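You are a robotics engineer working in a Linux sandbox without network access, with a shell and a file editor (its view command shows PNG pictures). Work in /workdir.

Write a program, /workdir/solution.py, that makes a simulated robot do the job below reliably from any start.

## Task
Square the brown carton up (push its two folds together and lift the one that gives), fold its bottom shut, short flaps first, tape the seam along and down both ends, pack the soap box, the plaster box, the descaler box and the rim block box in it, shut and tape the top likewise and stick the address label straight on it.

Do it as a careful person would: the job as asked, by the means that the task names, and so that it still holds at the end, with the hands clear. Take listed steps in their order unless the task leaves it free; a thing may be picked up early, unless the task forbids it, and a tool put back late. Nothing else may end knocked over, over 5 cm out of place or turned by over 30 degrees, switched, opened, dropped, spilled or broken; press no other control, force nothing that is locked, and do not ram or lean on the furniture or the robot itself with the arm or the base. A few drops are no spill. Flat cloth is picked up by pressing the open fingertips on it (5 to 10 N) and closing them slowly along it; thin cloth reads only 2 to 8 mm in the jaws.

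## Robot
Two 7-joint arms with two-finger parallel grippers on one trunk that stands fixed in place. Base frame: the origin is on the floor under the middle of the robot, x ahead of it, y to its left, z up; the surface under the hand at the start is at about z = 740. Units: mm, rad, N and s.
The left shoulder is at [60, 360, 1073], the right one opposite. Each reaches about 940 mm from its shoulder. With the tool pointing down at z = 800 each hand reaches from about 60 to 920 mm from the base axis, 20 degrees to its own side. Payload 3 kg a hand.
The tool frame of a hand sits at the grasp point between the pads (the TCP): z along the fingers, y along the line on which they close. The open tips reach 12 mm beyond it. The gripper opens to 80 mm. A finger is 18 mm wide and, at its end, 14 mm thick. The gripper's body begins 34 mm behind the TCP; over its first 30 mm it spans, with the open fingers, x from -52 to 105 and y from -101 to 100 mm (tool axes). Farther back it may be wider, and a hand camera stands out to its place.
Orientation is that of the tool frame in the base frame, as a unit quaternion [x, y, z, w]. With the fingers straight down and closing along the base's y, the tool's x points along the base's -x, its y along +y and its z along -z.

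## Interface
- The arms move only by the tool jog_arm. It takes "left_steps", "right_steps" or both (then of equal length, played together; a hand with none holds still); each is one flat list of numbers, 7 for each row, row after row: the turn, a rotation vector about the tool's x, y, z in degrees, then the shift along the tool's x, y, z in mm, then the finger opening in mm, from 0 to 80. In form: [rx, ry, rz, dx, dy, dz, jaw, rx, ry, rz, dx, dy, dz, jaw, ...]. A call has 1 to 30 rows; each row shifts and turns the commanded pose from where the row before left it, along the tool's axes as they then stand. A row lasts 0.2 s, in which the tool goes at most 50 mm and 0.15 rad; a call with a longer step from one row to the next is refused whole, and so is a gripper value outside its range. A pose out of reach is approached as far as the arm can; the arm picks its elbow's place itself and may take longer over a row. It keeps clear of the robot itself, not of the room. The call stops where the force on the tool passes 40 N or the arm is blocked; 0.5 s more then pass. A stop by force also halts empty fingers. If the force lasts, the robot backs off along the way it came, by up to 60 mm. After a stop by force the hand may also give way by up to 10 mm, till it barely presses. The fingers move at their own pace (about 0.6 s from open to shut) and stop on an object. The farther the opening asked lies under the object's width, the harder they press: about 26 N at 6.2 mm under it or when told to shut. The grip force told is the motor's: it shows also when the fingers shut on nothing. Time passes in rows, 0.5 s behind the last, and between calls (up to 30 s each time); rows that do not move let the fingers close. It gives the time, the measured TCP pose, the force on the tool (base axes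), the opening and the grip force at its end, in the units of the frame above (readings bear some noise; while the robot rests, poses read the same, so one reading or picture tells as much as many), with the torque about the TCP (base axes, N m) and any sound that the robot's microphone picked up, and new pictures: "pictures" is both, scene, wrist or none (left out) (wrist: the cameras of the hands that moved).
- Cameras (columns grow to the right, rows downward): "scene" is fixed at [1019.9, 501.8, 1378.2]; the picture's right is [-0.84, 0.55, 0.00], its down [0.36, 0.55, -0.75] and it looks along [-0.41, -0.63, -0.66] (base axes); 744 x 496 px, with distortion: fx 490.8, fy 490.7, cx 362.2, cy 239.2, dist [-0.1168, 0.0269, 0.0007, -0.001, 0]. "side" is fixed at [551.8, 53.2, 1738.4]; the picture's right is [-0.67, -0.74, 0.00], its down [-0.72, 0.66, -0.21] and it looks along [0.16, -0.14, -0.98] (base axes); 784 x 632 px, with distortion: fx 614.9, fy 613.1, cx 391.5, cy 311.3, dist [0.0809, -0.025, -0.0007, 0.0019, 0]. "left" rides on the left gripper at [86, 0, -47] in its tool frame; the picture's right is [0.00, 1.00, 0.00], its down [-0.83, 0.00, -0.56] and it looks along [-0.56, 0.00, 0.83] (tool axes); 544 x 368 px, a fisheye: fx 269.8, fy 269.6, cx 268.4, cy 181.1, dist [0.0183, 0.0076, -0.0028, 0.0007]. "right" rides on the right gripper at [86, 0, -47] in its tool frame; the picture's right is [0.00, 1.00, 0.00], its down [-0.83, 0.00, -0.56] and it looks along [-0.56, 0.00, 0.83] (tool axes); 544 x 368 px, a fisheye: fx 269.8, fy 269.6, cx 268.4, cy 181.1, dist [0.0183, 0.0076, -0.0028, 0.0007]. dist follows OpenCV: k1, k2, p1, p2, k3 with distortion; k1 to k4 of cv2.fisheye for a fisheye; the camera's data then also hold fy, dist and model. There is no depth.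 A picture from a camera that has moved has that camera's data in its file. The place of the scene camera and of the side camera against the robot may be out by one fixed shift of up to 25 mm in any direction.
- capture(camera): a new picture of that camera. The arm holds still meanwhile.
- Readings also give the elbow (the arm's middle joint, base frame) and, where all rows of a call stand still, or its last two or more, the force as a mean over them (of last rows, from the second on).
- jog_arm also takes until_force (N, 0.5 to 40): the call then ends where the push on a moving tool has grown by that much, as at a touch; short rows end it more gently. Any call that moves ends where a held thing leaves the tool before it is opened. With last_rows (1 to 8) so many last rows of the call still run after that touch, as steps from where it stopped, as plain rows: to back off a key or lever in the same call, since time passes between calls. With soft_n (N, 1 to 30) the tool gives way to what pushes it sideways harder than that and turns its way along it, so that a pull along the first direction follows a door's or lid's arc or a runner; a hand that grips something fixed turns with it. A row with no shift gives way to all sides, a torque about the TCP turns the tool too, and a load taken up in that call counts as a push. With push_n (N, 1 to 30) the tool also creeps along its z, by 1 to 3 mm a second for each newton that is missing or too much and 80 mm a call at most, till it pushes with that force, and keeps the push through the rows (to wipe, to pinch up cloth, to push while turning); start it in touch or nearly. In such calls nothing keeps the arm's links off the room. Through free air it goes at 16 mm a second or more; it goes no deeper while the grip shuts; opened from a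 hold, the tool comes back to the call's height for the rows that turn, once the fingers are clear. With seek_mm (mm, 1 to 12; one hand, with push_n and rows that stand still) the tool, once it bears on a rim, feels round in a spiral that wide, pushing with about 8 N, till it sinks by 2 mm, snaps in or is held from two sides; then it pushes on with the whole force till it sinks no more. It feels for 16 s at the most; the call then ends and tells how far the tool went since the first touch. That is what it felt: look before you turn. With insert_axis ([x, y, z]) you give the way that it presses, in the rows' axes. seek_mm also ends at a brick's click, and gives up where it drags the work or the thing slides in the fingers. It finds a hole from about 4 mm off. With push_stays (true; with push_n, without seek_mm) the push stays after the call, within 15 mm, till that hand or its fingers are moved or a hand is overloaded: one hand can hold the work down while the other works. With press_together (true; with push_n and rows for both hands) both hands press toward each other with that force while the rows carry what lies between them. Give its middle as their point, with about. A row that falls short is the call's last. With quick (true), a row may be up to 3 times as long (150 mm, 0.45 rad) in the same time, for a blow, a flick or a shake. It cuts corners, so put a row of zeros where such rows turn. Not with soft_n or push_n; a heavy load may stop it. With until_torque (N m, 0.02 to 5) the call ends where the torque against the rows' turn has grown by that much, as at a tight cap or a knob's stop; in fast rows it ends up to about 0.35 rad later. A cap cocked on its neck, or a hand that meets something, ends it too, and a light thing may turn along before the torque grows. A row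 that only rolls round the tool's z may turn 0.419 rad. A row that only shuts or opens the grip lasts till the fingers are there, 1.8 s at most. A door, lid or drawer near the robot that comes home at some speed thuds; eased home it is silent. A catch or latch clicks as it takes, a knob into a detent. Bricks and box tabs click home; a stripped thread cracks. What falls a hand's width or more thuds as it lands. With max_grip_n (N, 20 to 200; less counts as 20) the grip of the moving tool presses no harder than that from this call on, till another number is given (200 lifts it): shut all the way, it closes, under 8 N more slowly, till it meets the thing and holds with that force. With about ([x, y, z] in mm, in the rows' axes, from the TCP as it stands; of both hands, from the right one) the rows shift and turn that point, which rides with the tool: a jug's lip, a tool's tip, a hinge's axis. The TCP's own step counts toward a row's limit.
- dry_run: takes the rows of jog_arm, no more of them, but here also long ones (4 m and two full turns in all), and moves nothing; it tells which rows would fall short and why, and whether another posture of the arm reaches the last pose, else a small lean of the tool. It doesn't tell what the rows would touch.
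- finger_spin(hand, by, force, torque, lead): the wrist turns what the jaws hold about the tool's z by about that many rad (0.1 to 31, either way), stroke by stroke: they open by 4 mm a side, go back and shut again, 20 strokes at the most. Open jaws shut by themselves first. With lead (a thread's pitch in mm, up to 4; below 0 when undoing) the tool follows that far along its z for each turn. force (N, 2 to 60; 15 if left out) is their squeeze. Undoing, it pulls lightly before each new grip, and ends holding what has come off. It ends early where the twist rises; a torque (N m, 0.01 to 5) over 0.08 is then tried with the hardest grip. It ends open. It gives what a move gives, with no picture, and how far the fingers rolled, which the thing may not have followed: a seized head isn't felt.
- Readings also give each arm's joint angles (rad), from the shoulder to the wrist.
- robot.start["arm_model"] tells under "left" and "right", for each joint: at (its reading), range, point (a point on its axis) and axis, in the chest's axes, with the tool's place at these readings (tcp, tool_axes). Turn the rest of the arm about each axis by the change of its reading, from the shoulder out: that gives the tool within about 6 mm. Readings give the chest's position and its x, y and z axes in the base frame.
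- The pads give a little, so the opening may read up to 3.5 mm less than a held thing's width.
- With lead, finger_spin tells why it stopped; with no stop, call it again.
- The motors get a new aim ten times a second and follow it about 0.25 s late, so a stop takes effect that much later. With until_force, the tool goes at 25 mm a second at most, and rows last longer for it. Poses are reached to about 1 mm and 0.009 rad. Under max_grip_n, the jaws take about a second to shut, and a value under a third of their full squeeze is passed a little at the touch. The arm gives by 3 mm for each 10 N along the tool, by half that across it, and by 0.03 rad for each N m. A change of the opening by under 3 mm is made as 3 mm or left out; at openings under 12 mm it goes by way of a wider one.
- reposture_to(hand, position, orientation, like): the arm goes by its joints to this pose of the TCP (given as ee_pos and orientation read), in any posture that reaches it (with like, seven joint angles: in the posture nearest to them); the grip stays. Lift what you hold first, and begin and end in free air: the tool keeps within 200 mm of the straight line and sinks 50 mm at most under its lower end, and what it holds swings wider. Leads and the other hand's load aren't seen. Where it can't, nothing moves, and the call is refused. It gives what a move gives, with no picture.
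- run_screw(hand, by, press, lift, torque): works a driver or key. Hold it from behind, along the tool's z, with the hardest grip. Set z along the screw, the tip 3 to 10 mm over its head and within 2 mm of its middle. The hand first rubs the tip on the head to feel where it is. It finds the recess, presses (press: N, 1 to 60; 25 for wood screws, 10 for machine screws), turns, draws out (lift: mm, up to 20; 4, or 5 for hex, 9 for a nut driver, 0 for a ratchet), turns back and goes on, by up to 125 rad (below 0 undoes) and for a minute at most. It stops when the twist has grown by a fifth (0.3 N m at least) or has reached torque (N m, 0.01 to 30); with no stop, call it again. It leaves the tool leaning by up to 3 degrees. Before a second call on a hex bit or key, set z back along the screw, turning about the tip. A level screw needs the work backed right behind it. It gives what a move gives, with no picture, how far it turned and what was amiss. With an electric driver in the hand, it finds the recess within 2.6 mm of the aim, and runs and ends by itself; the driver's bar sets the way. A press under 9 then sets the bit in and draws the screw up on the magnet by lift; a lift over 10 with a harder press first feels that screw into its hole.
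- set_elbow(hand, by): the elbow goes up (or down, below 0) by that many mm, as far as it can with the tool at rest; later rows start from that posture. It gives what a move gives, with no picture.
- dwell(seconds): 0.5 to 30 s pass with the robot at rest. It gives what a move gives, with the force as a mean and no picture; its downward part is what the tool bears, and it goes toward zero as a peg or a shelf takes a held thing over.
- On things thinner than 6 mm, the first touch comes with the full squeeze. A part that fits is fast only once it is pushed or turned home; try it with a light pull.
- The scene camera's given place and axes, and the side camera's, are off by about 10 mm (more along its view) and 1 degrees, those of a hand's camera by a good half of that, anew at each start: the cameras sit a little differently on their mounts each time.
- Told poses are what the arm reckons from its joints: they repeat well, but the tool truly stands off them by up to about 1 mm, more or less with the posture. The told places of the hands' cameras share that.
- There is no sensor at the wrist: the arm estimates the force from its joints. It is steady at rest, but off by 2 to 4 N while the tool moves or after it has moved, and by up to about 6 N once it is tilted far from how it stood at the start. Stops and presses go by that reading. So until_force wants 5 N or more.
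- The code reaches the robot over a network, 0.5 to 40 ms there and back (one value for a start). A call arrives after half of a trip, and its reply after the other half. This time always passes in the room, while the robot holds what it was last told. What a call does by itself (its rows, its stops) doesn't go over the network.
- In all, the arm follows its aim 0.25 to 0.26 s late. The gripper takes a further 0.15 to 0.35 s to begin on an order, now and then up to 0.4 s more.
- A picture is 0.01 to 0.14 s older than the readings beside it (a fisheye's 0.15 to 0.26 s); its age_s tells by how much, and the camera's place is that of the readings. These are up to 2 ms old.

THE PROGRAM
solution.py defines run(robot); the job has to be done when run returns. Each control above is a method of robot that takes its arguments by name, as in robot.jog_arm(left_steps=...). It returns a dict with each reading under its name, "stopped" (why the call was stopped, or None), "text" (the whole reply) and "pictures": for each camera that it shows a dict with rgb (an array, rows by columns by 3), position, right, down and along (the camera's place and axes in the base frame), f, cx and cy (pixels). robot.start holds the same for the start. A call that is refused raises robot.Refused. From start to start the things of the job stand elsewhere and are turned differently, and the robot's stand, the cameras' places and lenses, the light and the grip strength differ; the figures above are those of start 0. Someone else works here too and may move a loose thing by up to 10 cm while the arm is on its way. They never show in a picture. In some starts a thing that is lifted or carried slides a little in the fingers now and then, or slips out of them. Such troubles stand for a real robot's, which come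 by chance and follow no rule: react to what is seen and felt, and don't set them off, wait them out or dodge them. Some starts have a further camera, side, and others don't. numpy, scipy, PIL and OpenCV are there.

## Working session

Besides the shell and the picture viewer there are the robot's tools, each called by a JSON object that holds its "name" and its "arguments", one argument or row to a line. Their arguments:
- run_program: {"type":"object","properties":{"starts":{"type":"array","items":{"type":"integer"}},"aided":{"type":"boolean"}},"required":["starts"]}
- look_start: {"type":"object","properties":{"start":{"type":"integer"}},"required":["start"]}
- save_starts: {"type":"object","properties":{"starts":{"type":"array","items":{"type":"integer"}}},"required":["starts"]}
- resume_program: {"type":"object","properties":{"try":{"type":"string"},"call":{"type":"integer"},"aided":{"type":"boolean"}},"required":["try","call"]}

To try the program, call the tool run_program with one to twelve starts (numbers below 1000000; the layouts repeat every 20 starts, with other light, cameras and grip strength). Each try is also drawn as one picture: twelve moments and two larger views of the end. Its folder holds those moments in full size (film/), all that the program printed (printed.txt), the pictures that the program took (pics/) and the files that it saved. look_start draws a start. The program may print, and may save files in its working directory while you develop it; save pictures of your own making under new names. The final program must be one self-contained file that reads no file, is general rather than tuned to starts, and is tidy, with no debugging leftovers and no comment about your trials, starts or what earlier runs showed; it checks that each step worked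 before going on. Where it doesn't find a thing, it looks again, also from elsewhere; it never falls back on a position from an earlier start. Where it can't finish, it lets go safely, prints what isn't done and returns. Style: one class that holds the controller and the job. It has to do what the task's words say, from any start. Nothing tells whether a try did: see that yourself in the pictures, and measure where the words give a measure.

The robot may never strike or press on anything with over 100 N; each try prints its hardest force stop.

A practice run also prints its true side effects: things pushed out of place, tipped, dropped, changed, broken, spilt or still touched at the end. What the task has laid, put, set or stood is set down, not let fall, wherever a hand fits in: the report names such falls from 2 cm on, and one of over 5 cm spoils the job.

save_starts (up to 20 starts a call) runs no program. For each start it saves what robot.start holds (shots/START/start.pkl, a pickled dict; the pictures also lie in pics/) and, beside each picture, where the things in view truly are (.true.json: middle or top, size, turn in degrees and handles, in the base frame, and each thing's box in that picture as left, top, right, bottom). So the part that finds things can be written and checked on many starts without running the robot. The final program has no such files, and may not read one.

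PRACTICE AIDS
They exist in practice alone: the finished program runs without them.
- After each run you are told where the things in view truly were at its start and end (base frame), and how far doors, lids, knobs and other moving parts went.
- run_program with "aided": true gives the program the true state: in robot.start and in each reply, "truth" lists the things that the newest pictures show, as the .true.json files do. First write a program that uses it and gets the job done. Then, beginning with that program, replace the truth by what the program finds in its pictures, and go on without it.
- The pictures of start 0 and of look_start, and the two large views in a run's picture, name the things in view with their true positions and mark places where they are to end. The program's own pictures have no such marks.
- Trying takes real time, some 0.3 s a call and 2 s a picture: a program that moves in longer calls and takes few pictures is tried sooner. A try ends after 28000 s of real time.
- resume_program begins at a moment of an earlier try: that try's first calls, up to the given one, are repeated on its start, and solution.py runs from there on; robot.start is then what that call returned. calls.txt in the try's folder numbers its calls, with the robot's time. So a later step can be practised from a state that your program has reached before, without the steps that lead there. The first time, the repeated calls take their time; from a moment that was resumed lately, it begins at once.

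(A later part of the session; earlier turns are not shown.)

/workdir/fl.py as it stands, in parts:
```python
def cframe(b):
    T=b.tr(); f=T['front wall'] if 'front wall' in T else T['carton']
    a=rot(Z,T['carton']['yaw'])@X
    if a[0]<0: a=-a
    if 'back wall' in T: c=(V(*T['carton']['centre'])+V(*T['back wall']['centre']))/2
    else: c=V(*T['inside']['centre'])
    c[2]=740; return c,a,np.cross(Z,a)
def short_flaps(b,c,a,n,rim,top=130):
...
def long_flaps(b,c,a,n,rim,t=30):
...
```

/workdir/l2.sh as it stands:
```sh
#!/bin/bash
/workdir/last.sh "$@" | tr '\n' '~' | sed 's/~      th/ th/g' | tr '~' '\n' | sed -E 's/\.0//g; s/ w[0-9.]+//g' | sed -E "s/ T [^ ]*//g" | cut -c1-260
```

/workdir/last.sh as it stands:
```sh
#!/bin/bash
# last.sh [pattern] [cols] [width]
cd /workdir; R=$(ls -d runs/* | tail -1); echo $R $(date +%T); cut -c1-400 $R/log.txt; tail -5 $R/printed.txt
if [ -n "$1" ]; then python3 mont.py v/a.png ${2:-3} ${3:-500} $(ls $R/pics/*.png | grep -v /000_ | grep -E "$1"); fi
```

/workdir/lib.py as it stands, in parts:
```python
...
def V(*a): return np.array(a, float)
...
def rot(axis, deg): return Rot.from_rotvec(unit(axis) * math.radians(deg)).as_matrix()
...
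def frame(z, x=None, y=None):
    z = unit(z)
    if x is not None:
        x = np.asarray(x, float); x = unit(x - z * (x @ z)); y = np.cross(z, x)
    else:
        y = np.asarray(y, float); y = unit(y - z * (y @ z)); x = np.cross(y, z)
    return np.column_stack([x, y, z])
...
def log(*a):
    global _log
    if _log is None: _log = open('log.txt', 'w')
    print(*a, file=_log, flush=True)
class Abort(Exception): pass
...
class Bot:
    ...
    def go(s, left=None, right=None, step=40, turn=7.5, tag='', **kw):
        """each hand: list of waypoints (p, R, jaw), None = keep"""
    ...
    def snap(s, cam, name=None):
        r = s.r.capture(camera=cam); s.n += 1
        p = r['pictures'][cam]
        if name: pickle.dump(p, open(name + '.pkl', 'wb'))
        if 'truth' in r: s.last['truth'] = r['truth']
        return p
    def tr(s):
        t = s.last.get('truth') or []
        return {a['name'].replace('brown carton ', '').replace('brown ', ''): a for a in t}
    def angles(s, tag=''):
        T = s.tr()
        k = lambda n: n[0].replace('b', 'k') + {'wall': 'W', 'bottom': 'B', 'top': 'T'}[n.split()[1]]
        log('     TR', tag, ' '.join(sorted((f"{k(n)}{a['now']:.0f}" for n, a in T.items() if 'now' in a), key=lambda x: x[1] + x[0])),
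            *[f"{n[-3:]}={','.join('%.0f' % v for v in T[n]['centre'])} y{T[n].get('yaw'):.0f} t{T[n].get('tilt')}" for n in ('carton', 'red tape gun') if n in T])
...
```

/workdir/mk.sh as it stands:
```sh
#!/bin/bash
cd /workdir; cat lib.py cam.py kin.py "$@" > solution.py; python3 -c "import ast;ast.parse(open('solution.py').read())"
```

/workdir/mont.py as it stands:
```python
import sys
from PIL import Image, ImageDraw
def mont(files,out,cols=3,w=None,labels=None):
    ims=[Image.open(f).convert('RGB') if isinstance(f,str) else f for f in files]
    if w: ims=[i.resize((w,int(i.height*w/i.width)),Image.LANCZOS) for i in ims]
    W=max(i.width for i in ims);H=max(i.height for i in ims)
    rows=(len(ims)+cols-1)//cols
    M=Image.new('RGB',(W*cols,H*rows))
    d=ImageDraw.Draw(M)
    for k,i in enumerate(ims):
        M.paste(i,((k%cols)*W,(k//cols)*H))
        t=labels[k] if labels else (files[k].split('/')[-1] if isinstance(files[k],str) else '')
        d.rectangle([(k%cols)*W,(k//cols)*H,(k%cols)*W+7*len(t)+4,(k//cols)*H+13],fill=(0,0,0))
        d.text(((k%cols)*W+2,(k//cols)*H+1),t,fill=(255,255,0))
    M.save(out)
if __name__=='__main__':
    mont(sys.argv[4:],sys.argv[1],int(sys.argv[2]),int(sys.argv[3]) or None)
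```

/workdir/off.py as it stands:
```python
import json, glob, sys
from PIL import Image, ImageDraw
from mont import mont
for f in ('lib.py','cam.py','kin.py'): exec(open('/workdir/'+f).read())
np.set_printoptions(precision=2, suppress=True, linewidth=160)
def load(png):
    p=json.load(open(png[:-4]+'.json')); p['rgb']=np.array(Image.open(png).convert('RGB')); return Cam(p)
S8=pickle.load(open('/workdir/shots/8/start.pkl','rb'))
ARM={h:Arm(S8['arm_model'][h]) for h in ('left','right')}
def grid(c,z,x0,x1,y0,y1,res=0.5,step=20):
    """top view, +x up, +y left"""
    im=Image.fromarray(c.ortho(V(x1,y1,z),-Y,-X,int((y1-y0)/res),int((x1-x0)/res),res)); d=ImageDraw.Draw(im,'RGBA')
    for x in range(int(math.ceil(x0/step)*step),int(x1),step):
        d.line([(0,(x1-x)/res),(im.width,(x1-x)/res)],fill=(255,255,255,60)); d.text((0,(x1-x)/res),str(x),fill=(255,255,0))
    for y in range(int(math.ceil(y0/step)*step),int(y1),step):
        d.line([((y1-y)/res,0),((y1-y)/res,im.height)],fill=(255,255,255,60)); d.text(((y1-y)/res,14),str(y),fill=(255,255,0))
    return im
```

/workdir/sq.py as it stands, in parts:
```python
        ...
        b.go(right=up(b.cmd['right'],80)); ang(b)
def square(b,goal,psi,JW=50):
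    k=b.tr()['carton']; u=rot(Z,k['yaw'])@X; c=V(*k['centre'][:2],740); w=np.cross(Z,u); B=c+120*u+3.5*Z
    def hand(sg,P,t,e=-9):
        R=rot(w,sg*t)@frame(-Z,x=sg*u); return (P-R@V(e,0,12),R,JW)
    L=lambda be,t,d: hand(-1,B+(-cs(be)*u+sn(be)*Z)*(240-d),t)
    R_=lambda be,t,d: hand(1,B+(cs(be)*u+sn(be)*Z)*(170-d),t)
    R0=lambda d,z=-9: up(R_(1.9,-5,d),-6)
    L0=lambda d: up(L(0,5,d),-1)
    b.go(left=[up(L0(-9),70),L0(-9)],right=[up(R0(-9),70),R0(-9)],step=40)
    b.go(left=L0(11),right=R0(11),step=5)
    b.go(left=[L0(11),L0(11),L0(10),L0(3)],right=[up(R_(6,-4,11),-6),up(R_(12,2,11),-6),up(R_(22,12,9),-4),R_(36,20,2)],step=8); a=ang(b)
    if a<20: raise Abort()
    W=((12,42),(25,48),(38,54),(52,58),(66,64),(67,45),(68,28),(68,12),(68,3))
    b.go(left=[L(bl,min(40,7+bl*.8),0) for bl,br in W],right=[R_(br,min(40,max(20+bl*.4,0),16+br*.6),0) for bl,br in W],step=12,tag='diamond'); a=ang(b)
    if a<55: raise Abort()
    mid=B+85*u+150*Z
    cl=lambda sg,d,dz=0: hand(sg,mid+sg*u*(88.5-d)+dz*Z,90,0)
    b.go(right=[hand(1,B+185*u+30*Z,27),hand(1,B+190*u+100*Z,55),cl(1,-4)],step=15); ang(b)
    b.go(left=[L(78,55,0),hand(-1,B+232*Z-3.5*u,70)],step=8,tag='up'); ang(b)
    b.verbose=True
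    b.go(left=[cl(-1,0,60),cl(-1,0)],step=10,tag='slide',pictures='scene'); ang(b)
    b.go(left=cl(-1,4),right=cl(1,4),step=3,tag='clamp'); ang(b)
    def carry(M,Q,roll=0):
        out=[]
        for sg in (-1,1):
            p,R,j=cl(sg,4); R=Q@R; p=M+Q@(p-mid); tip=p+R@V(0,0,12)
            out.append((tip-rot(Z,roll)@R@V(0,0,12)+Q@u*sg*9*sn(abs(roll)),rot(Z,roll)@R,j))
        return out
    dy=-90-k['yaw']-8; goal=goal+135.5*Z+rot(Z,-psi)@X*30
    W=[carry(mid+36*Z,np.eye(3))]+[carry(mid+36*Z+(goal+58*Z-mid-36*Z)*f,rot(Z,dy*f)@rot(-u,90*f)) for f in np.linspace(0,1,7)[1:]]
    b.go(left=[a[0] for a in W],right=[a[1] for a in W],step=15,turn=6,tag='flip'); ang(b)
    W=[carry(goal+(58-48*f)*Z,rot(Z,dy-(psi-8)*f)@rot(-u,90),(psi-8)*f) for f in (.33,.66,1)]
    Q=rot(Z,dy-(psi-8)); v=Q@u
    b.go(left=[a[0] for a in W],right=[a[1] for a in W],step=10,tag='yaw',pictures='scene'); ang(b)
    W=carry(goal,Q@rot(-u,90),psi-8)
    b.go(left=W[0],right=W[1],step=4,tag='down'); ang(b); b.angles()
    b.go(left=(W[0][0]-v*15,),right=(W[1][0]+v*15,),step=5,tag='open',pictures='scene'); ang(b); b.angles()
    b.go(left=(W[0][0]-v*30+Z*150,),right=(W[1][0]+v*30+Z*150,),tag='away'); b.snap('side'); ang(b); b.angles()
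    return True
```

View /workdir/runs/019_start8/film.png

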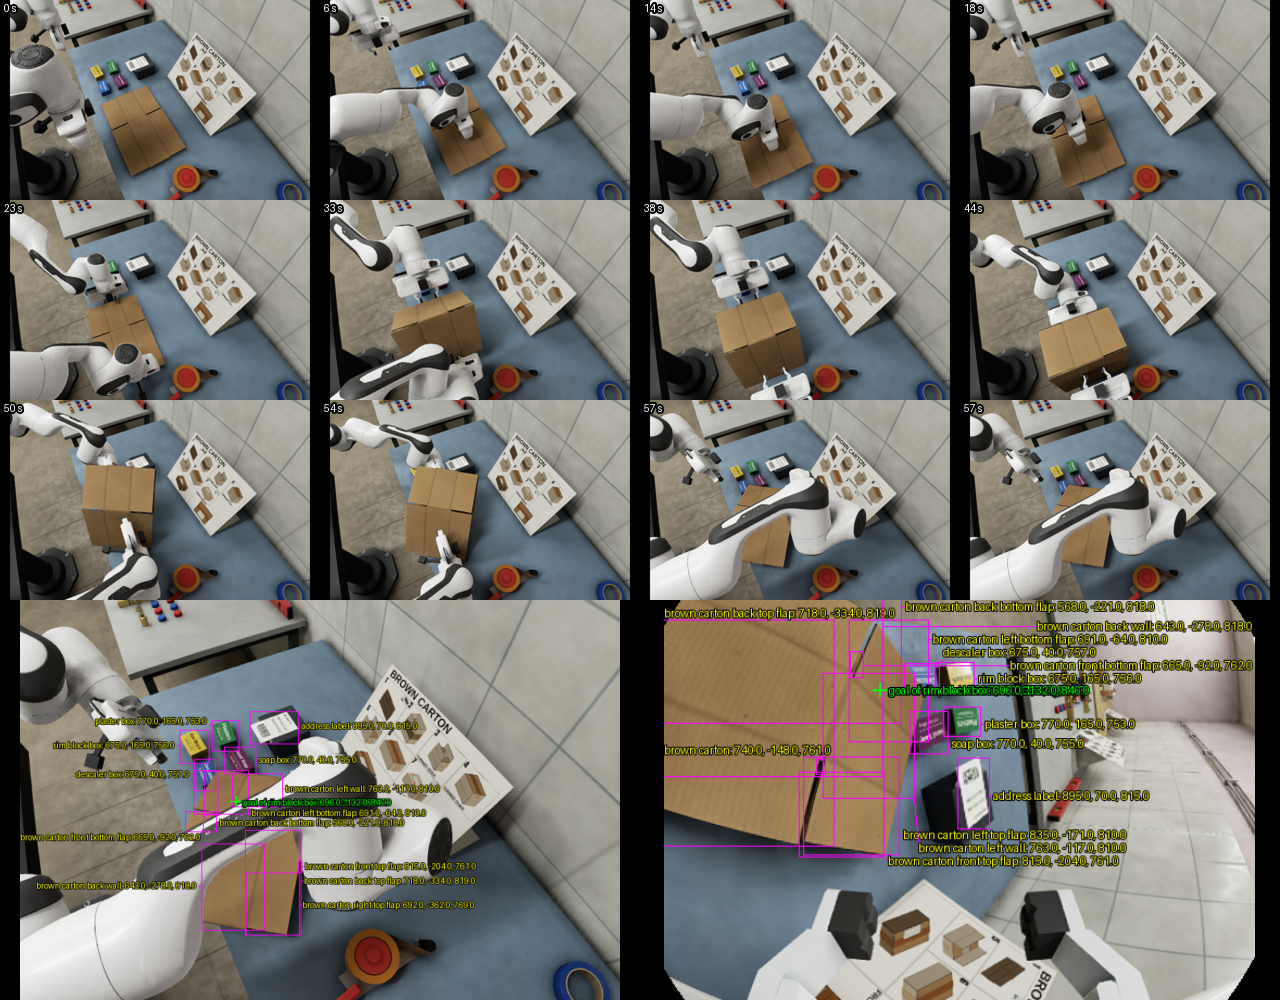

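```bash
cd /workdir
cat > e11.py <<'E'
sn=lambda a:math.sin(math.radians(a)); cs=lambda a:math.cos(math.radians(a))
up=lambda a,z:(a[0]+z*Z,)+tuple(a[1:])
def ang(b):
    T=b.tr(); c=T['carton']; a=180-T['back wall']['now'] if 'back wall' in T else T['left wall']['now']
    log(f"      th={a:.1f} tilt {c['tilt']} at {c['centre']} yaw {c['yaw']}"); return a
def main(robot):
    b=Bot(robot); b.snap('scene'); JW=50
    k=b.tr()['carton']; u=rot(Z,k['yaw'])@X; c=V(*k['centre'][:2],740); w=np.cross(Z,u); B=c+120*u+3.5*Z
    def hand(sg,P,t,e=0):
        R=rot(w,sg*t)@frame(-Z,x=sg*u); return (P-R@V(-9,0,12-e),R,JW)
    L=lambda be,t,d: hand(-1,B+(-cs(be)*u+sn(be)*Z)*(240-d),t)
    def Rr(be,t,d=0,e=6):
        r=cs(be)*u+sn(be)*Z; m=sn(be)*u-cs(be)*Z; no=cs(t)*u-sn(t)*Z; f=-sn(t)*u-cs(t)*Z
        P=B+r*(170-d)+no*min(3,be/8)+e*f
        if be>30: P=P+m*max(0,3.5-(P-B)@m)
        return hand(1,P,t)
    L0=lambda d: up(L(0,5,d),-1)
    b.go(left=[up(L0(-9),70),L0(-9)],right=[up(Rr(1.9,-5,-9),70),Rr(1.9,-5,-9)],step=40)
    b.go(left=L0(11),right=Rr(1.9,-5,11),step=5)
    b.go(left=[L0(11),L0(11),L0(10),L0(3)],right=[Rr(6,-4,11),Rr(12,2,11),Rr(22,12,9),Rr(36,22,2)],step=8); a=ang(b)
    if a<20: raise Abort()
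    for bl,br in ((12,42),(25,48),(38,54),(52,58),(64,64),(70,70),(75,75),(79,79),(80,60),(80,40),(80,20),(80,8)):
        b.go(left=L(bl,min(50,7+bl*.8),1),right=Rr(br,min(50,12+br*.6),1,8),step=10,tag=f'{bl} {br}',pictures='scene' if br==79 else None); ang(b)
    b.go(right=[Rr(8,17,-15),up(Rr(8,17,-40),80)],step=15); ang(b)
    for bl in (72,64,56):
        b.go(left=L(bl,50,1),step=10,tag=f'{bl}'); ang(b)
    b.snap('scene')
E
./mk.sh e11.py
```

```text
(no output)
```

{"name": "resume_program", "arguments": {
  "try": "018_start8",
  "call": 11,
  "aided": true
}}

```text
start 8: the program ran to its end; ended at 36 s after 12 calls; force stops 1, the hardest at 41 N; side effects: supplies is still touched; supplies back is still touched; supplies left is still touched; picture: runs/020_start8/film.png
truly, at the start (base frame, mm): brown carton middle [760.0, -165.0, 742.0], turned -90.0 degrees; soap box middle [770.0, 40.0, 755.0], turned -87.0 degrees; brown carton inside top [715.0, -165.0, 828.0], turned -90.0 degrees; plaster box middle [770.0, 165.0, 753.0], turned -94.0 degrees; descaler box middle [675.0, 40.0, 757.0], turned -92.0 degrees; rim block box middle [675.0, 165.0, 756.0], turned -85.0 degrees; address label middle [895.0, 70.0, 815.0], turned -90.0 degrees; brown carton back bottom flap middle [666.0, -335.0, 752.0], turned to 0.0 degrees (shut 90.0, open 0.0); brown carton right bottom flap middle [670.0, -370.0, 745.0], turned to -0.0 degrees (shut 90.0, open 0.0); brown carton back wall middle [760.0, -335.0, 752.0], turned to 178.0 degrees (shut 90.0, open 0.0); brown carton front bottom flap middle [666.0, -165.0, 742.0], turned to 0.0 degrees (shut 90.0, open 0.0); brown carton right wall middle [760.0, -370.0, 745.0], turned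 to 2.0 degrees (shut 90.0, open 0.0); brown carton left bottom flap middle [670.0, -130.0, 749.0], turned to 0.0 degrees (shut 90.0, open 0.0); brown carton left wall middle [760.0, -130.0, 749.0], turned to 2.0 degrees (shut 90.0, open 0.0); label feeder middle [921.0, 70.0, 777.0], turned -90.0 degrees; brown carton back top flap middle [854.0, -335.0, 752.0], turned to 0.0 degrees (shut 90.0, open 0.0)
truly, at the end (base frame, mm): brown carton middle [667.0, -240.0, 867.0], turned -95.0 degrees; soap box middle [770.0, 40.0, 755.0], turned -87.0 degrees; brown carton inside top [614.0, -319.0, 885.0], turned -95.0 degrees; plaster box middle [770.0, 165.0, 753.0], turned -94.0 degrees; descaler box middle [675.0, 40.0, 757.0], turned -92.0 degrees; rim block box middle [675.0, 165.0, 756.0], turned -85.0 degrees; address label middle [895.0, 70.0, 815.0], turned -90.0 degrees; brown carton left wall middle [664.0, -261.0, 1058.0], turned to 135.0 degrees (shut 90.0, open 0.0); brown carton right wall middle [659.0, -314.0, 821.0], turned to 135.0 degrees (shut 90.0, open 0.0); brown carton back wall middle [656.0, -335.0, 1011.0], turned to 45.0 degrees (shut 90.0, open 0.0); brown carton left top flap middle [753.0, -270.0, 1058.0], turned to 0.0 degrees (shut 90.0, open 0.0); brown carton right bottom flap middle [570.0, -305.0, 820.0], turned to -0.0 degrees (shut 90.0, open 0.0); brown carton left bottom flap middle [574.0, -252.0, 1057.0], turned to 0.0 degrees (shut 90.0, open 0.0); brown carton right top flap middle [749.0, -323.0, 821.0], turned to -0.0 degrees (shut 90.0, open 0.0); brown carton back bottom flap middle [563.0, -326.0, 1011.0], turned to 0.0 degrees (shut 90.0, open 0.0); brown carton back top flap middle [750.0, -344.0, 1011.0], turned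 to 0.0 degrees (shut 90.0, open 0.0)
truly, parts that move: brown carton back bottom flap turns from 90 (shut) to 0 (open) degrees: 0 at the start, 0 to 0 on the way, 0 at the end; brown carton right bottom flap turns from 90 (shut) to 0 (open) degrees: -0 at the start, -0 to -0 on the way, -0 at the end; brown carton back wall turns from 90 (shut) to 0 (open) degrees: 178 at the start, 45 to 178 on the way, 45 at the end; brown carton front bottom flap turns from 90 (shut) to 0 (open) degrees: 0 at the start, 0 to 0 on the way, 0 at the end; brown carton right wall turns from 90 (shut) to 0 (open) degrees: 2 at the start, 2 to 135 on the way, 135 at the end; brown carton left bottom flap turns from 90 (shut) to 0 (open) degrees: 0 at the start, 0 to 0 on the way, 0 at the end; brown carton left wall turns from 90 (shut) to 0 (open) degrees: 2 at the start, 2 to 135 on the way, 135 at the end; brown carton back top flap turns from 90 (shut) to 0 (open) degrees: 0 at the start, 0 to 0 on the way, 0 at the end
```

```bash
cd /workdir; ./l2.sh 'scene|side' 3 400
```

```text
runs/020_start8 23:14:26
[2] 21s  | l 679,-39,755 err 1,-2,2/0 F -2.7,1.9,-0.6 | r 641,-481,758 err 1,1,1/0 F 1.3,0.4,0.7
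[3] 22s  | l 681,-47,756 err 5,9,2/1 F -0.7,22.6,2.1 | r 641,-471,757 err 0,-10,2/0 F -0.8,-18.9,0.3
[4] 26s  | l 679,-48,756 err 2,1,2/0 F -0.1,6.2,-0.4 | r 644,-443,845 F -0.5,-4.2,0.6 th=36.9 tilt 0 at [666, -177, 742] yaw -95
[5] 27s 12 42 | l 678,-50,804 F -0.5,6,-3.8 | r 645,-431,853 F 0.2,-2.1,0.9 th=50.7 tilt 10 at [666, -180, 772] yaw -95
[6] 29s 25 48 | l 676,-66,854 err 1,-0,2/0 F -0.4,2.7,-3.8 | r 645,-419,865 F -0.2,-1.9,-0.4 th=70.4 tilt 23 at [665, -188, 798] yaw -95
[7] 31s 38 54 | l 674,-92,896 F 0.9,6.5,-3.4 | r 647,-405,874 F -1,-2.7,-0.3 th=82 tilt 29 at [663, -209, 832] yaw -95
[8] 32s 52 58 | l 670,-133,936 err 0,-0,3/0 F -0.3,4.6,-3.7 | r 647,-397,879 F 0,-2.6,0 th=110.5 tilt 53 at [661, -219, 837] yaw -95
[9] 34s 64 64 | l 667,-175,961 err 1,-0,2/0 F 1.1,5.9,-3.9 | r 648,-382,888 F 0.8,-2.3,-1.4 th=128.8 tilt 65 at [660, -240, 849] yaw -95
[10] 35s 70 70 | l 668,-192,974 err 4,6,5/0 F -0.4,18.1,0.2 | r 650,-374,893 err 1,-6,-1/1 F -0.5,-12.4,-6.9 th=135 tilt 73 at [663, -241, 856] yaw -95
[11] 36s 75 75 STOP:stopped in row 3 (left hand): the force on the tool passed i | l 672,-201,988 err 10,17,13/1 F 1.4,6.6,-2.3 | r 652,-375,894 err 1,-21,-5/2 F -1,-3.2,-2.7
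ABORT
```

```bash
cd /workdir
python3 - <<'E'
s=open('e11.py').read()
a=s.index("    k=b.tr()['carton']"); e=s.index("    def hand")
s=s[:a]+"    u=rot(Z,-95)@X; c=V(666,-175,740); w=np.cross(Z,u); B=c+120*u+3.5*Z\n"+s[e:]
a=s.index("    b.go(left=[up(L0(-9)"); 
s=s[:a]+'''    for bl,br in ((66,64),(67,50),(68,35),(70,20),(72,8)):
        b.go(left=L(bl,50,1),right=Rr(br,min(40,12+br*.4),1,8),step=10,tag=f'{bl} {br}'); ang(b)
    b.go(right=[Rr(3,12,-15),up(Rr(8,17,-40),80)],step=15); ang(b)
    for bl in (64,56,48,40):
        b.go(left=L(bl,50,1),step=10,tag=f'{bl}'); ang(b)
    b.snap('scene')
'''
open('e12.py','w').write(s)
E
./mk.sh e12.py; tail -4 runs/020_start8/calls.txt
```

```text
20 33.9 s jog_arm
21 35.1 s jog_arm
22 36.4 s jog_arm
23 36.4 s capture
```

```bash
cd /workdir; sed -i "s/^    for bl,br in ((66,64)/    b.cmd['left']=L(70,50,1)[:2]; b.cmd['right']=Rr(70,50,1,8)[:2]\n&/" e12.py; ./mk.sh e12.py
```

```text
(no output)
```

{"name": "resume_program", "arguments": {
  "try": "020_start8",
  "call": 21,
  "aided": true
}}

```text
start 8: the program ran to its end; ended at 50 s after 12 calls; force stops 0; side effects: none; picture: runs/021_start8/film.png
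truly, at the start (base frame, mm): brown carton middle [760.0, -165.0, 742.0], turned -90.0 degrees; soap box middle [770.0, 40.0, 755.0], turned -87.0 degrees; brown carton inside top [715.0, -165.0, 828.0], turned -90.0 degrees; plaster box middle [770.0, 165.0, 753.0], turned -94.0 degrees; descaler box middle [675.0, 40.0, 757.0], turned -92.0 degrees; rim block box middle [675.0, 165.0, 756.0], turned -85.0 degrees; address label middle [895.0, 70.0, 815.0], turned -90.0 degrees; brown carton back bottom flap middle [666.0, -335.0, 752.0], turned to 0.0 degrees (shut 90.0, open 0.0); brown carton right bottom flap middle [670.0, -370.0, 745.0], turned to -0.0 degrees (shut 90.0, open 0.0); brown carton back wall middle [760.0, -335.0, 752.0], turned to 178.0 degrees (shut 90.0, open 0.0); brown carton front bottom flap middle [666.0, -165.0, 742.0], turned to 0.0 degrees (shut 90.0, open 0.0); brown carton right wall middle [760.0, -370.0, 745.0], turned to 2.0 degrees (shut 90.0, open 0.0); brown carton left bottom flap middle [670.0, -130.0, 749.0], turned to 0.0 degrees (shut 90.0, open 0.0); brown carton left wall middle [760.0, -130.0, 749.0], turned to 2.0 degrees (shut 90.0, open 0.0); label feeder middle [921.0, 70.0, 777.0], turned -90.0 degrees; brown carton back top flap middle [854.0, -335.0, 752.0], turned to 0.0 degrees (shut 90.0, open 0.0)
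truly, at the end (base frame, mm): brown carton middle [660.0, -221.0, 833.0], turned -96.0 degrees; soap box middle [770.0, 40.0, 755.0], turned -87.0 degrees; brown carton inside top [610.0, -281.0, 890.0], turned -96.0 degrees; plaster box middle [770.0, 165.0, 753.0], turned -94.0 degrees; descaler box middle [675.0, 40.0, 757.0], turned -92.0 degrees; rim block box middle [675.0, 165.0, 756.0], turned -85.0 degrees; address label middle [895.0, 70.0, 815.0], turned -90.0 degrees; brown carton back wall middle [643.0, -393.0, 835.0], turned to 131.3 degrees (shut 90.0, open 0.0); brown carton left wall middle [660.0, -228.0, 926.0], turned to 48.7 degrees (shut 90.0, open 0.0); brown carton back top flap middle [737.0, -402.0, 835.0], turned to 0.0 degrees (shut 90.0, open 0.0); brown carton back bottom flap middle [550.0, -383.0, 835.0], turned to 0.4 degrees (shut 90.0, open 0.0); brown carton left top flap middle [749.0, -237.0, 926.0], turned to 0.0 degrees (shut 90.0, open 0.0); brown carton left bottom flap middle [570.0, -219.0, 926.0], turned to 0.0 degrees (shut 90.0, open 0.0); brown carton front top flap middle [754.0, -230.0, 833.0], turned to 0.0 degrees (shut 90.0, open 0.0); brown carton front bottom flap middle [567.0, -212.0, 833.0], turned to 0.0 degrees (shut 90.0, open 0.0); brown carton right wall middle [644.0, -386.0, 742.0], turned to 48.7 degrees (shut 90.0, open 0.0)
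truly, parts that move: brown carton back bottom flap turns from 90 (shut) to 0 (open) degrees: 0 at the start, 0 to 0.4 on the way, 0.4 at the end; brown carton right bottom flap turns from 90 (shut) to 0 (open) degrees: -0 at the start, -0 to -0 on the way, -0 at the end; brown carton back wall turns from 90 (shut) to 0 (open) degrees: 178 at the start, 45 to 178 on the way, 131.3 at the end; brown carton front bottom flap turns from 90 (shut) to 0 (open) degrees: 0 at the start, 0 to 0 on the way, 0 at the end; brown carton right wall turns from 90 (shut) to 0 (open) degrees: 2 at the start, 2 to 135 on the way, 48.7 at the end; brown carton left bottom flap turns from 90 (shut) to 0 (open) degrees: 0 at the start, 0 to 0 on the way, 0 at the end; brown carton left wall turns from 90 (shut) to 0 (open) degrees: 2 at the start, 2 to 135 on the way, 48.7 at the end; brown carton back top flap turns from 90 (shut) to 0 (open) degrees: 0 at the start, 0 to 0 on the way, 0 at the end
```

```bash
cd /workdir; ./l2.sh
```

```text
runs/021_start8 23:15:58
[2] 36s 66 64 | l 668,-182,969 err 2,1,7/1 F 0.1,8.2,6.9 | r 648,-382,892 F 0.6,0.4,0.3 th=129.2 tilt 70 at [662, -237, 854] yaw -94
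[3] 37s 67 50 | l 666,-186,969 err 1,1,5/1 F 0.3,6,2.9 | r 646,-414,871 F -1.2,-1.6,0.4 th=117.2 tilt 70 at [661, -242, 854] yaw -95
[4] 39s 68 35 | l 666,-190,971 err 1,1,5/0 F 0.5,6,3.4 | r 643,-444,840 F 0.6,-0.1,-0.3 th=102.8 tilt 70 at [660, -244, 855] yaw -95
[5] 40s 70 20 | l 665,-198,974 err 1,0,5/0 F -1.6,5,1.8 | r 642,-464,802 F -0.3,-0.8,0.4 th=89.3 tilt 72 at [660, -249, 857] yaw -95
[6] 42s 72 8 | l 668,-200,975 err 5,6,4/0 F 0.4,15.3,-1.2 | r 641,-476,769 err 1,-4,1/0 F -1,-0.4,1.5
     ! the right forearm leant on something, up to 13 N th=76.8 tilt 73 at [662, -249, 858] yaw -97
[7] 44s  | r 638,-512,857 F 0.4,0.4,0.8
     ! the right forearm leant on something, up to 13 N th=74.4 tilt 74 at [660, -254, 859] yaw -95
[8] 46s 64 | l 666,-176,961 err 1,-1,2/0 F -1,1.3,-2.6 th=62.6 tilt 63 at [658, -244, 849] yaw -96
[9] 47s 56 | l 669,-147,945 err 0,-0,2/0 F 1.2,3.1,-2 th=53.5 tilt 54 at [659, -228, 839] yaw -96
[10] 48s 48 | l 671,-121,923 F -0.3,1.7,-1.8 th=48.7 tilt 49 at [660, -221, 833] yaw -96
[11] 50s 40 | l 674,-98,899 F -0.7,0.8,-3.4 th=48.7 tilt 49 at [660, -221, 833] yaw -96
```

```bash
cd /workdir
python3 - <<'E'
s=open('sq.py').read()
s=s[:s.index("def square")]+'''def square(b,goal,psi,JW=50):
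    k=b.tr()['carton']; u=rot(Z,k['yaw'])@X; c=V(*k['centre'][:2],740); w=np.cross(Z,u); B=c+120*u+3.5*Z
    def hand(sg,P,t,e=-9):
        R=rot(w,sg*t)@frame(-Z,x=sg*u); return (P-R@V(e,0,12),R,JW)
    L=lambda be,t,d: hand(-1,B+(-cs(be)*u+sn(be)*Z)*(240-d),t)
    def Rr(be,t,d=0,e=6):
        r=cs(be)*u+sn(be)*Z; m=sn(be)*u-cs(be)*Z; no=cs(t)*u-sn(t)*Z; f=-sn(t)*u-cs(t)*Z
        P=B+r*(170-d)+no*min(3,be/8)+e*f
        if be>30: P=P+m*max(0,3.5-(P-B)@m)
        return hand(1,P,t)
    L0=lambda d: up(L(0,5,d),-1)
    b.go(left=[up(L0(-9),70),L0(-9)],right=[up(Rr(1.9,-5,-9),70),Rr(1.9,-5,-9)],step=40)
    b.go(left=L0(11),right=Rr(1.9,-5,11),step=5)
    b.go(left=[L0(11),L0(11),L0(10),L0(3)],right=[Rr(6,-4,11),Rr(12,2,11),Rr(22,10,9),Rr(36,15,2)],step=8); a=ang(b)
    if a<20: raise Abort()
    for bl,br,t in ((12,42,17),(25,48,19),(38,54,22),(52,58,28),(64,62,35)):
        b.go(left=L(bl,min(45,7+bl*.8),1),right=Rr(br,t,1,8),step=10,tag=f'{bl} {br}'); ang(b)
    W=((64,45,32),(64,28,27),(64,12,22),(64,4,20))
    b.go(left=[L(bl,45,1) for bl,br,t in W],right=[Rr(br,t,1,6 if br>5 else 4) for bl,br,t in W],step=12,tag='lower'); ang(b)
    mid=B+85*u+158*Z
    cl=lambda d,dz=0: hand(-1,mid-u*(88.5-d)+dz*Z,90,0)
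    def plate(d,dz=0):
        R=frame(-u,x=-w); return (mid+u*(88.5-d+12)+dz*Z,R,80)
    b.go(right=[hand(1,B+188*u+25*Z,25),hand(1,B+192*u+110*Z,50),plate(-8,35),plate(-3)],step=15); ang(b)
    b.go(left=[L(78,55,1),hand(-1,B+234*Z-3.5*u,70)],step=8,tag='up'); ang(b)
    b.verbose=True
    b.go(left=[cl(0,55),cl(0)],step=10,tag='slide',pictures='scene'); ang(b)
    b.go(left=cl(5),right=plate(5),step=3,tag='clamp'); ang(b)
    def carry(M,Q,roll=0):
        p,R,j=cl(5); R=Q@R; p=M+Q@(p-mid); tip=p+R@V(0,0,12); R=rot(Z,roll)@R
        q,S,i=plate(5)
        return (tip-R@V(0,0,12)-Q@u*9*sn(abs(roll)),R,j),(M+Q@(q-mid),Q@S,i)
    dy=-90-k['yaw']-psi; roll=max(0,psi-12); goal=goal+135.5*Z+rot(Z,-psi)@X*38
    W=[carry(mid+30*Z,np.eye(3))]+[carry(mid+30*Z+(goal+62*Z-mid-30*Z)*f,rot(Z,(dy+roll)*f)@rot(-u,90*f)) for f in np.linspace(0,1,7)[1:]]
    b.go(left=[a[0] for a in W],right=[a[1] for a in W],step=15,turn=6,tag='flip'); ang(b)
    W=[carry(goal+(62-52*f)*Z,rot(Z,dy+roll*(1-f))@rot(-u,90),roll*f) for f in (.33,.66,1)]
    Q=rot(Z,dy); v=Q@u
    b.go(left=[a[0] for a in W],right=[a[1] for a in W],step=10,tag='yaw',pictures='scene'); ang(b)
    W=carry(goal,Q@rot(-u,90),roll)
    b.go(left=W[0],right=W[1],step=4,tag='down'); ang(b); b.angles()
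    b.go(left=(W[0][0]-v*15,),right=(W[1][0]+v*15,),step=5,tag='open',pictures='scene'); ang(b); b.angles()
    b.go(left=(W[0][0]-v*30+Z*150,),right=(W[1][0]+v*30+Z*150,),tag='away'); b.snap('side'); ang(b); b.angles()
    return True
'''
open('sq.py','w').write(s)
E
cat > e10.py <<'E'
def main(robot):
    b = Bot(robot)
    b.snap("scene")
    square(b,V(672,-205,740),25)
    b.r.dwell(seconds=10); b.snap('side'); ang(b)
E
./mk.sh sq.py fl.py e10.py
```

```text
(no output)
```

{"name": "resume_program", "arguments": {
  "try": "018_start8",
  "call": 11,
  "aided": true
}}

```text
start 8: the program ran to its end; ended at 71 s after 22 calls; force stops 0; side effects: none; picture: runs/022_start8/film.png
truly, at the start (base frame, mm): brown carton middle [760.0, -165.0, 742.0], turned -90.0 degrees; soap box middle [770.0, 40.0, 755.0], turned -87.0 degrees; brown carton inside top [715.0, -165.0, 828.0], turned -90.0 degrees; plaster box middle [770.0, 165.0, 753.0], turned -94.0 degrees; descaler box middle [675.0, 40.0, 757.0], turned -92.0 degrees; rim block box middle [675.0, 165.0, 756.0], turned -85.0 degrees; address label middle [895.0, 70.0, 815.0], turned -90.0 degrees; brown carton back bottom flap middle [666.0, -335.0, 752.0], turned to 0.0 degrees (shut 90.0, open 0.0); brown carton right bottom flap middle [670.0, -370.0, 745.0], turned to -0.0 degrees (shut 90.0, open 0.0); brown carton back wall middle [760.0, -335.0, 752.0], turned to 178.0 degrees (shut 90.0, open 0.0); brown carton front bottom flap middle [666.0, -165.0, 742.0], turned to 0.0 degrees (shut 90.0, open 0.0); brown carton right wall middle [760.0, -370.0, 745.0], turned to 2.0 degrees (shut 90.0, open 0.0); brown carton left bottom flap middle [670.0, -130.0, 749.0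], turned to 0.0 degrees (shut 90.0, open 0.0); brown carton left wall middle [760.0, -130.0, 749.0], turned to 2.0 degrees (shut 90.0, open 0.0); label feeder middle [921.0, 70.0, 777.0], turned -90.0 degrees; brown carton back top flap middle [854.0, -335.0, 752.0], turned to 0.0 degrees (shut 90.0, open 0.0)
truly, at the end (base frame, mm): brown carton middle [722.0, -133.0, 876.0], turned 157.0 degrees; soap box middle [770.0, 40.0, 755.0], turned -87.0 degrees; brown carton inside top [688.0, -213.0, 921.0], turned 157.0 degrees; plaster box middle [770.0, 165.0, 753.0], turned -94.0 degrees; descaler box middle [675.0, 40.0, 757.0], turned -92.0 degrees; rim block box middle [675.0, 165.0, 756.0], turned -85.0 degrees; address label middle [895.0, 70.0, 815.0], turned -90.0 degrees; brown carton front bottom flap middle [721.0, -133.0, 970.0], turned to 0.1 degrees (shut 90.0, open 0.0); brown carton back bottom flap middle [631.0, -281.0, 970.0], turned to 0.0 degrees (shut 90.0, open 0.0); brown carton back wall middle [631.0, -281.0, 876.0], turned to 98.6 degrees (shut 90.0, open 0.0); brown carton left bottom flap middle [789.0, -255.0, 966.0], turned to 0.0 degrees (shut 90.0, open 0.0); brown carton right bottom flap middle [564.0, -159.0, 966.0], turned to 0.1 degrees (shut 90.0, open 0.0); brown carton left wall middle [789.0, -255.0, 876.0], turned to 81.4 degrees (shut 90.0, open 0.0); brown carton right wall middle [564.0, -160.0, 876.0], turned to 81.4 degrees (shut 90.0, open 0.0); brown carton front top flap middle [721.0, -134.0, 783.0], turned to 1.0 degrees (shut 90.0, open 0.0); brown carton back top flap middle [631.0, -282.0, 783.0], turned to -0.8 degrees (shut 90.0, open 0.0)
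truly, parts that move: brown carton back bottom flap turns from 90 (shut) to 0 (open) degrees: 0 at the start, 0 to 0 on the way, 0 at the end; brown carton right bottom flap turns from 90 (shut) to 0 (open) degrees: -0 at the start, -0 to 0.1 on the way, 0.1 at the end; brown carton back wall turns from 90 (shut) to 0 (open) degrees: 178 at the start, 53.4 to 178 on the way, 98.6 at the end; brown carton front bottom flap turns from 90 (shut) to 0 (open) degrees: 0 at the start, 0 to 0.1 on the way, 0.1 at the end; brown carton right wall turns from 90 (shut) to 0 (open) degrees: 2 at the start, 2 to 126.6 on the way, 81.4 at the end; brown carton left bottom flap turns from 90 (shut) to 0 (open) degrees: 0 at the start, 0 to 0 on the way, 0 at the end; brown carton left wall turns from 90 (shut) to 0 (open) degrees: 2 at the start, 2 to 126.6 on the way, 81.4 at the end; brown carton back top flap turns from 90 (shut) to 0 (open) degrees: 0 at the start, -1.4 to 0 on the way, -0.8 at the end
```

```bash
cd /workdir; ./l2.sh 'scene|side' 3 400
```

```text
runs/022_start8 23:18:15
[2] 21s  | l 679,-39,756 err 1,-2,2/1 F -2.3,2,-0.8 | r 641,-481,757 err 2,1,1/0 F 1.3,0.6,0.4
[3] 22s  | l 681,-47,756 err 4,9,2/0 F -1.5,22.3,1.4 | r 641,-471,757 err -0,-10,1/1 F -1,-20.8,2.2
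[4] 26s  | l 679,-47,756 err 2,2,2/0 F -0.9,8.1,-0.9 | r 644,-445,846 err 1,-2,1/0 F -0.3,-5.9,1.4 th=36 tilt 0 at [666, -176, 742] yaw -95
[5] 27s 12 42 | l 677,-50,803 F 0,6.2,-3.4 | r 644,-432,858 F -0.6,-2.7,0.6 th=54 tilt 12 at [665, -178, 768] yaw -95
[6] 29s 25 48 | l 676,-66,853 F -0.1,4,-4.3 | r 645,-419,869 F -0.1,-2.8,-0.5 th=73.4 tilt 25 at [664, -187, 793] yaw -95
[7] 31s 38 54 | l 674,-93,896 F 0.6,5.4,-3.7 | r 647,-405,880 F -1,-2.7,0.6 th=92.2 tilt 38 at [663, -200, 817] yaw -95
[8] 32s 52 58 | l 670,-132,936 err 1,1,2/0 F 0.6,3.9,-4.2 | r 648,-395,886 F -0.1,-2.6,-0.5 th=110.2 tilt 51 at [661, -220, 837] yaw -95
[9] 34s 64 62 | l 667,-174,963 err 1,1,3/0 F 1.5,6.7,-2.2 | r 648,-386,890 F 0.9,-2.3,-1.3 th=126.6 tilt 65 at [660, -238, 849] yaw -95
[10] 38s lower | l 667,-175,964 err 1,1,3/0 F -1,5.9,0.6 | r 641,-474,760 F -0.5,-1.1,-0.2 th=69.7 tilt 64 at [661, -240, 850] yaw -95
[11] 43s  | r 640,-480,902 err 0,2,1/0 F -0.1,-0.6,1 th=62.9 tilt 63 at [661, -242, 850] yaw -95
[12] 46s up | l 658,-276,976 err 1,0,3/0 F 1.7,6.2,-4.2 th=89 tilt 89 at [656, -294, 863] yaw -95
[13] 49s slide | l 658,-279,904 err 1,0,3/0 F 0,3.1,-2.5 q 0.2,1.6,1.2,1,0.6,0.6,-2.1 th=89.1 tilt 89 at [656, -294, 863] yaw -95
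[14] 50s clamp | l 660,-279,904 err 3,5,3/0 F 0.7,12,-3.7 q 0.2,1.6,1.2,0.9,0.7,0.6,-2.1 | r 641,-479,902 err 1,-5,1/0 F 0.4,-9.2,1 q -1,1,0.6,1.6,0.8,1.6,-0.8 th=89.8 tilt 90 at [658, -293, 863] yaw -94
[15] 54s flip | l 730,-121,940 err 4,6,2/1 F 2,11.4,-3.8 q -0,1.4,0.9,1,0.8,1,-0.5 | r 687,-319,937 err 1,-5,-1/0 F -2.2,-10.4,-2 q -0.8,0.8,0.6,1.9,1.2,1.3,0.7 th=85.7 tilt 87 at [702, -131, 930] yaw 169
[16] 56s yaw | l 749,-126,888 err 4,6,2/0 F 6,12.2,-3.5 q 0.2,1.6,0.9,0.5,0.7,1.2,-0.4 | r 665,-310,886 err -1,-3,0/1 F -5.2,-6.8,0.9 q -0.8,0.8,0.6,2,1.5,1.1,0.5 th=85.5 tilt 90 at [721, -130, 886] yaw 156
[17] 57s down | l 747,-125,878 err 2,7,3/1 F 5.2,10.7,-3.3 q 0.2,1.7,0.9,0.5,0.7,1.2,-0.4 | r 666,-311,877 err 0,-3,2/0 F -3.6,-8.3,4.5 q -0.8,0.8,0.6,2,1.5,1.1,0.4 th=86.4 tilt 90 at [721, -130, 878] yaw 155
     TR  fB0 kB0 lB0 fT1 kT-1 lT0 kW94 lW86 rW86 ton=721,-130,878 y155 t90
[18] 58s open | l 747,-122,878 err -4,-4,2/0 F 2.3,1.8,-3.5 q 0.2,1.7,1,0.5,0.6,1.2,-0.4 | r 660,-319,876 err 0,2,1/0 F -0.1,0.8,0.1 q -0.8,0.8,0.6,2,1.5,1.2,0.4 th=81.4 tilt 90 at [722, -133, 876] yaw 157
     TR  fB0 kB0 lB0 fT1 kT-1 lT0 kW99 lW81 rW81 ton=722,-133,876 y157 t90
[19] 60s away | l 753,-107,1028 err -5,-2,2/0 F 2.4,2.6,-4.3 q -0.1,1.3,1,0.9,0.7,1.1,-0.3 | r 653,-333,1027 err -0,2,1/0 F 0.4,0.9,0.3 q -1,0.4,0.7,2.2,1.5,1.3,0.7 th=81.4 tilt 90 at [722, -133, 876] yaw 157
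     TR  fB0 kB0 lB0 rB0 fT1 kT-1 kW99 lW81 rW81 ton=722,-133,876 y157 t90 th=81.4 tilt 90 at [722, -133, 876] yaw 157
```

```bash
cd /workdir
tail -5 runs/022_start8/calls.txt; cat > e10.py <<'E'
def main(robot):
    b = Bot(robot)
    b.snap("side")
    c,a,n=cframe(b); log(c,a)
    b.go(left=(c+n*200+Z*340-a*60,rot(a,-45)@frame(-Z,x=n)),right=(c-n*200+Z*340+a*60,rot(a,45)@frame(-Z,x=-n)))
    short_flaps(b,c,a,n,186)
    b.snap('side'); c,a,n=cframe(b); log(c,a); b.angles()
    long_flaps(b,c,a,n,186)
    b.snap('side'); b.angles()
E
cat > /tmp/t.py <<'E'
from off import *
import re
for l in open('/workdir/runs/022_start8/log.txt'):
    if 'away' in l: print(l)
E
python3 /tmp/t.py 2>/dev/null || (cp /tmp/t.py t.py; python3 t.py)
```

```text
29 58.4 s jog_arm
30 59.9 s jog_arm
31 59.9 s capture
32 70.5 s dwell
33 70.5 s capture
[19] 60s away | l 753,-107,1028 err -5,-2,2/0 F 2.4,2.6,-4.3 w50.2 T -0.17,0.09,0.02 q -0.1,1.3,1.0,0.9,0.7,1.1,-0.3 | r 653,-333,1027 err -0,2,1/0 F 0.4,0.9,0.3 w79.9 T -0.14,0.19,0.12 q -1.0,0.4,0.7,2.2,1.5,1.3,0.7
```

```bash
cd /workdir; cat > e10.py <<'E'
def main(robot):
    b = Bot(robot)
    b.snap("side")
    c,a,n=cframe(b); log(c,a)
    b.go(left=(c+n*180+Z*340-a*60,rot(a,-40)@frame(-Z,x=n-a)),right=(c-n*180+Z*340+a*60,rot(a,40)@frame(-Z,x=-a)))
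    b.verbose=True
    short_flaps(b,c,a,n,186)
    b.snap('side'); c,a,n=cframe(b); log(c,a); b.angles()
    long_flaps(b,c,a,n,186)
    b.snap('side'); b.angles()
E
./mk.sh sq.py fl.py e10.py
```

```text
(no output)
```

{"name": "resume_program", "arguments": {
  "try": "022_start8",
  "call": 31,
  "aided": true
}}

```text
start 8: the program ran to its end; ended at 86 s after 18 calls; force stops 1, the hardest at 40 N; side effects: supplies back bottom is still touched; supplies front bottom is still touched; picture: runs/023_start8/film.png
truly, at the start (base frame, mm): brown carton middle [760.0, -165.0, 742.0], turned -90.0 degrees; soap box middle [770.0, 40.0, 755.0], turned -87.0 degrees; brown carton inside top [715.0, -165.0, 828.0], turned -90.0 degrees; plaster box middle [770.0, 165.0, 753.0], turned -94.0 degrees; descaler box middle [675.0, 40.0, 757.0], turned -92.0 degrees; rim block box middle [675.0, 165.0, 756.0], turned -85.0 degrees; address label middle [895.0, 70.0, 815.0], turned -90.0 degrees; brown carton back bottom flap middle [666.0, -335.0, 752.0], turned to 0.0 degrees (shut 90.0, open 0.0); brown carton right bottom flap middle [670.0, -370.0, 745.0], turned to -0.0 degrees (shut 90.0, open 0.0); brown carton back wall middle [760.0, -335.0, 752.0], turned to 178.0 degrees (shut 90.0, open 0.0); brown carton front bottom flap middle [666.0, -165.0, 742.0], turned to 0.0 degrees (shut 90.0, open 0.0); brown carton right wall middle [760.0, -370.0, 745.0], turned to 2.0 degrees (shut 90.0, open 0.0); brown carton left bottom flap middle [670.0, -130.0, 749.0], turned to 0.0 degrees (shut 90.0, open 0.0); brown carton left wall middle [760.0, -130.0, 749.0], turned to 2.0 degrees (shut 90.0, open 0.0); label feeder middle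 [921.0, 70.0, 777.0], turned -90.0 degrees; brown carton back top flap middle [854.0, -335.0, 752.0], turned to 0.0 degrees (shut 90.0, open 0.0)
truly, at the end (base frame, mm): brown carton middle [719.0, -128.0, 876.0], turned 159.0 degrees; soap box middle [770.0, 40.0, 755.0], turned -87.0 degrees; brown carton inside top [688.0, -209.0, 921.0], turned 159.0 degrees; plaster box middle [770.0, 165.0, 753.0], turned -94.0 degrees; descaler box middle [675.0, 40.0, 757.0], turned -92.0 degrees; rim block box middle [675.0, 165.0, 756.0], turned -85.0 degrees; address label middle [895.0, 70.0, 815.0], turned -90.0 degrees; brown carton front bottom flap middle [718.0, -131.0, 970.0], turned to 3.8 degrees (shut 90.0, open 0.0); brown carton back bottom flap middle [657.0, -287.0, 970.0], turned to 4.5 degrees (shut 90.0, open 0.0); brown carton back wall middle [656.0, -290.0, 876.0], turned to 90.4 degrees (shut 90.0, open 0.0); brown carton left bottom flap middle [767.0, -240.0, 946.0], turned to 57.8 degrees (shut 90.0, open 0.0); brown carton right bottom flap middle [610.0, -180.0, 942.0], turned to 63.8 degrees (shut 90.0, open 0.0); brown carton left wall middle [801.0, -253.0, 876.0], turned to 89.6 degrees (shut 90.0, open 0.0); brown carton right wall middle [573.0, -166.0, 876.0], turned to 89.6 degrees (shut 90.0, open 0.0); brown carton back top flap middle [656.0, -291.0, 783.0], turned to -0.3 degrees (shut 90.0, open 0.0); brown carton front top flap middle [718.0, -129.0, 783.0], turned to 1.6 degrees (shut 90.0, open 0.0)
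truly, parts that move: brown carton back bottom flap turns from 90 (shut) to 0 (open) degrees: 0 at the start, -4 to 4.7 on the way, 4.5 at the end; brown carton right bottom flap turns from 90 (shut) to 0 (open) degrees: -0 at the start, -0 to 125.1 on the way, 63.8 at the end; brown carton back wall turns from 90 (shut) to 0 (open) degrees: 178 at the start, 53.4 to 178 on the way, 90.4 at the end; brown carton front bottom flap turns from 90 (shut) to 0 (open) degrees: 0 at the start, -1.5 to 3.9 on the way, 3.8 at the end; brown carton right wall turns from 90 (shut) to 0 (open) degrees: 2 at the start, 2 to 126.6 on the way, 89.6 at the end; brown carton left bottom flap turns from 90 (shut) to 0 (open) degrees: 0 at the start, 0 to 114.4 on the way, 57.8 at the end; brown carton left wall turns from 90 (shut) to 0 (open) degrees: 2 at the start, 2 to 126.6 on the way, 89.6 at the end; brown carton back top flap turns from 90 (shut) to 0 (open) degrees: 0 at the start, -1.4 to 0.8 on the way, -0.3 at the end
```

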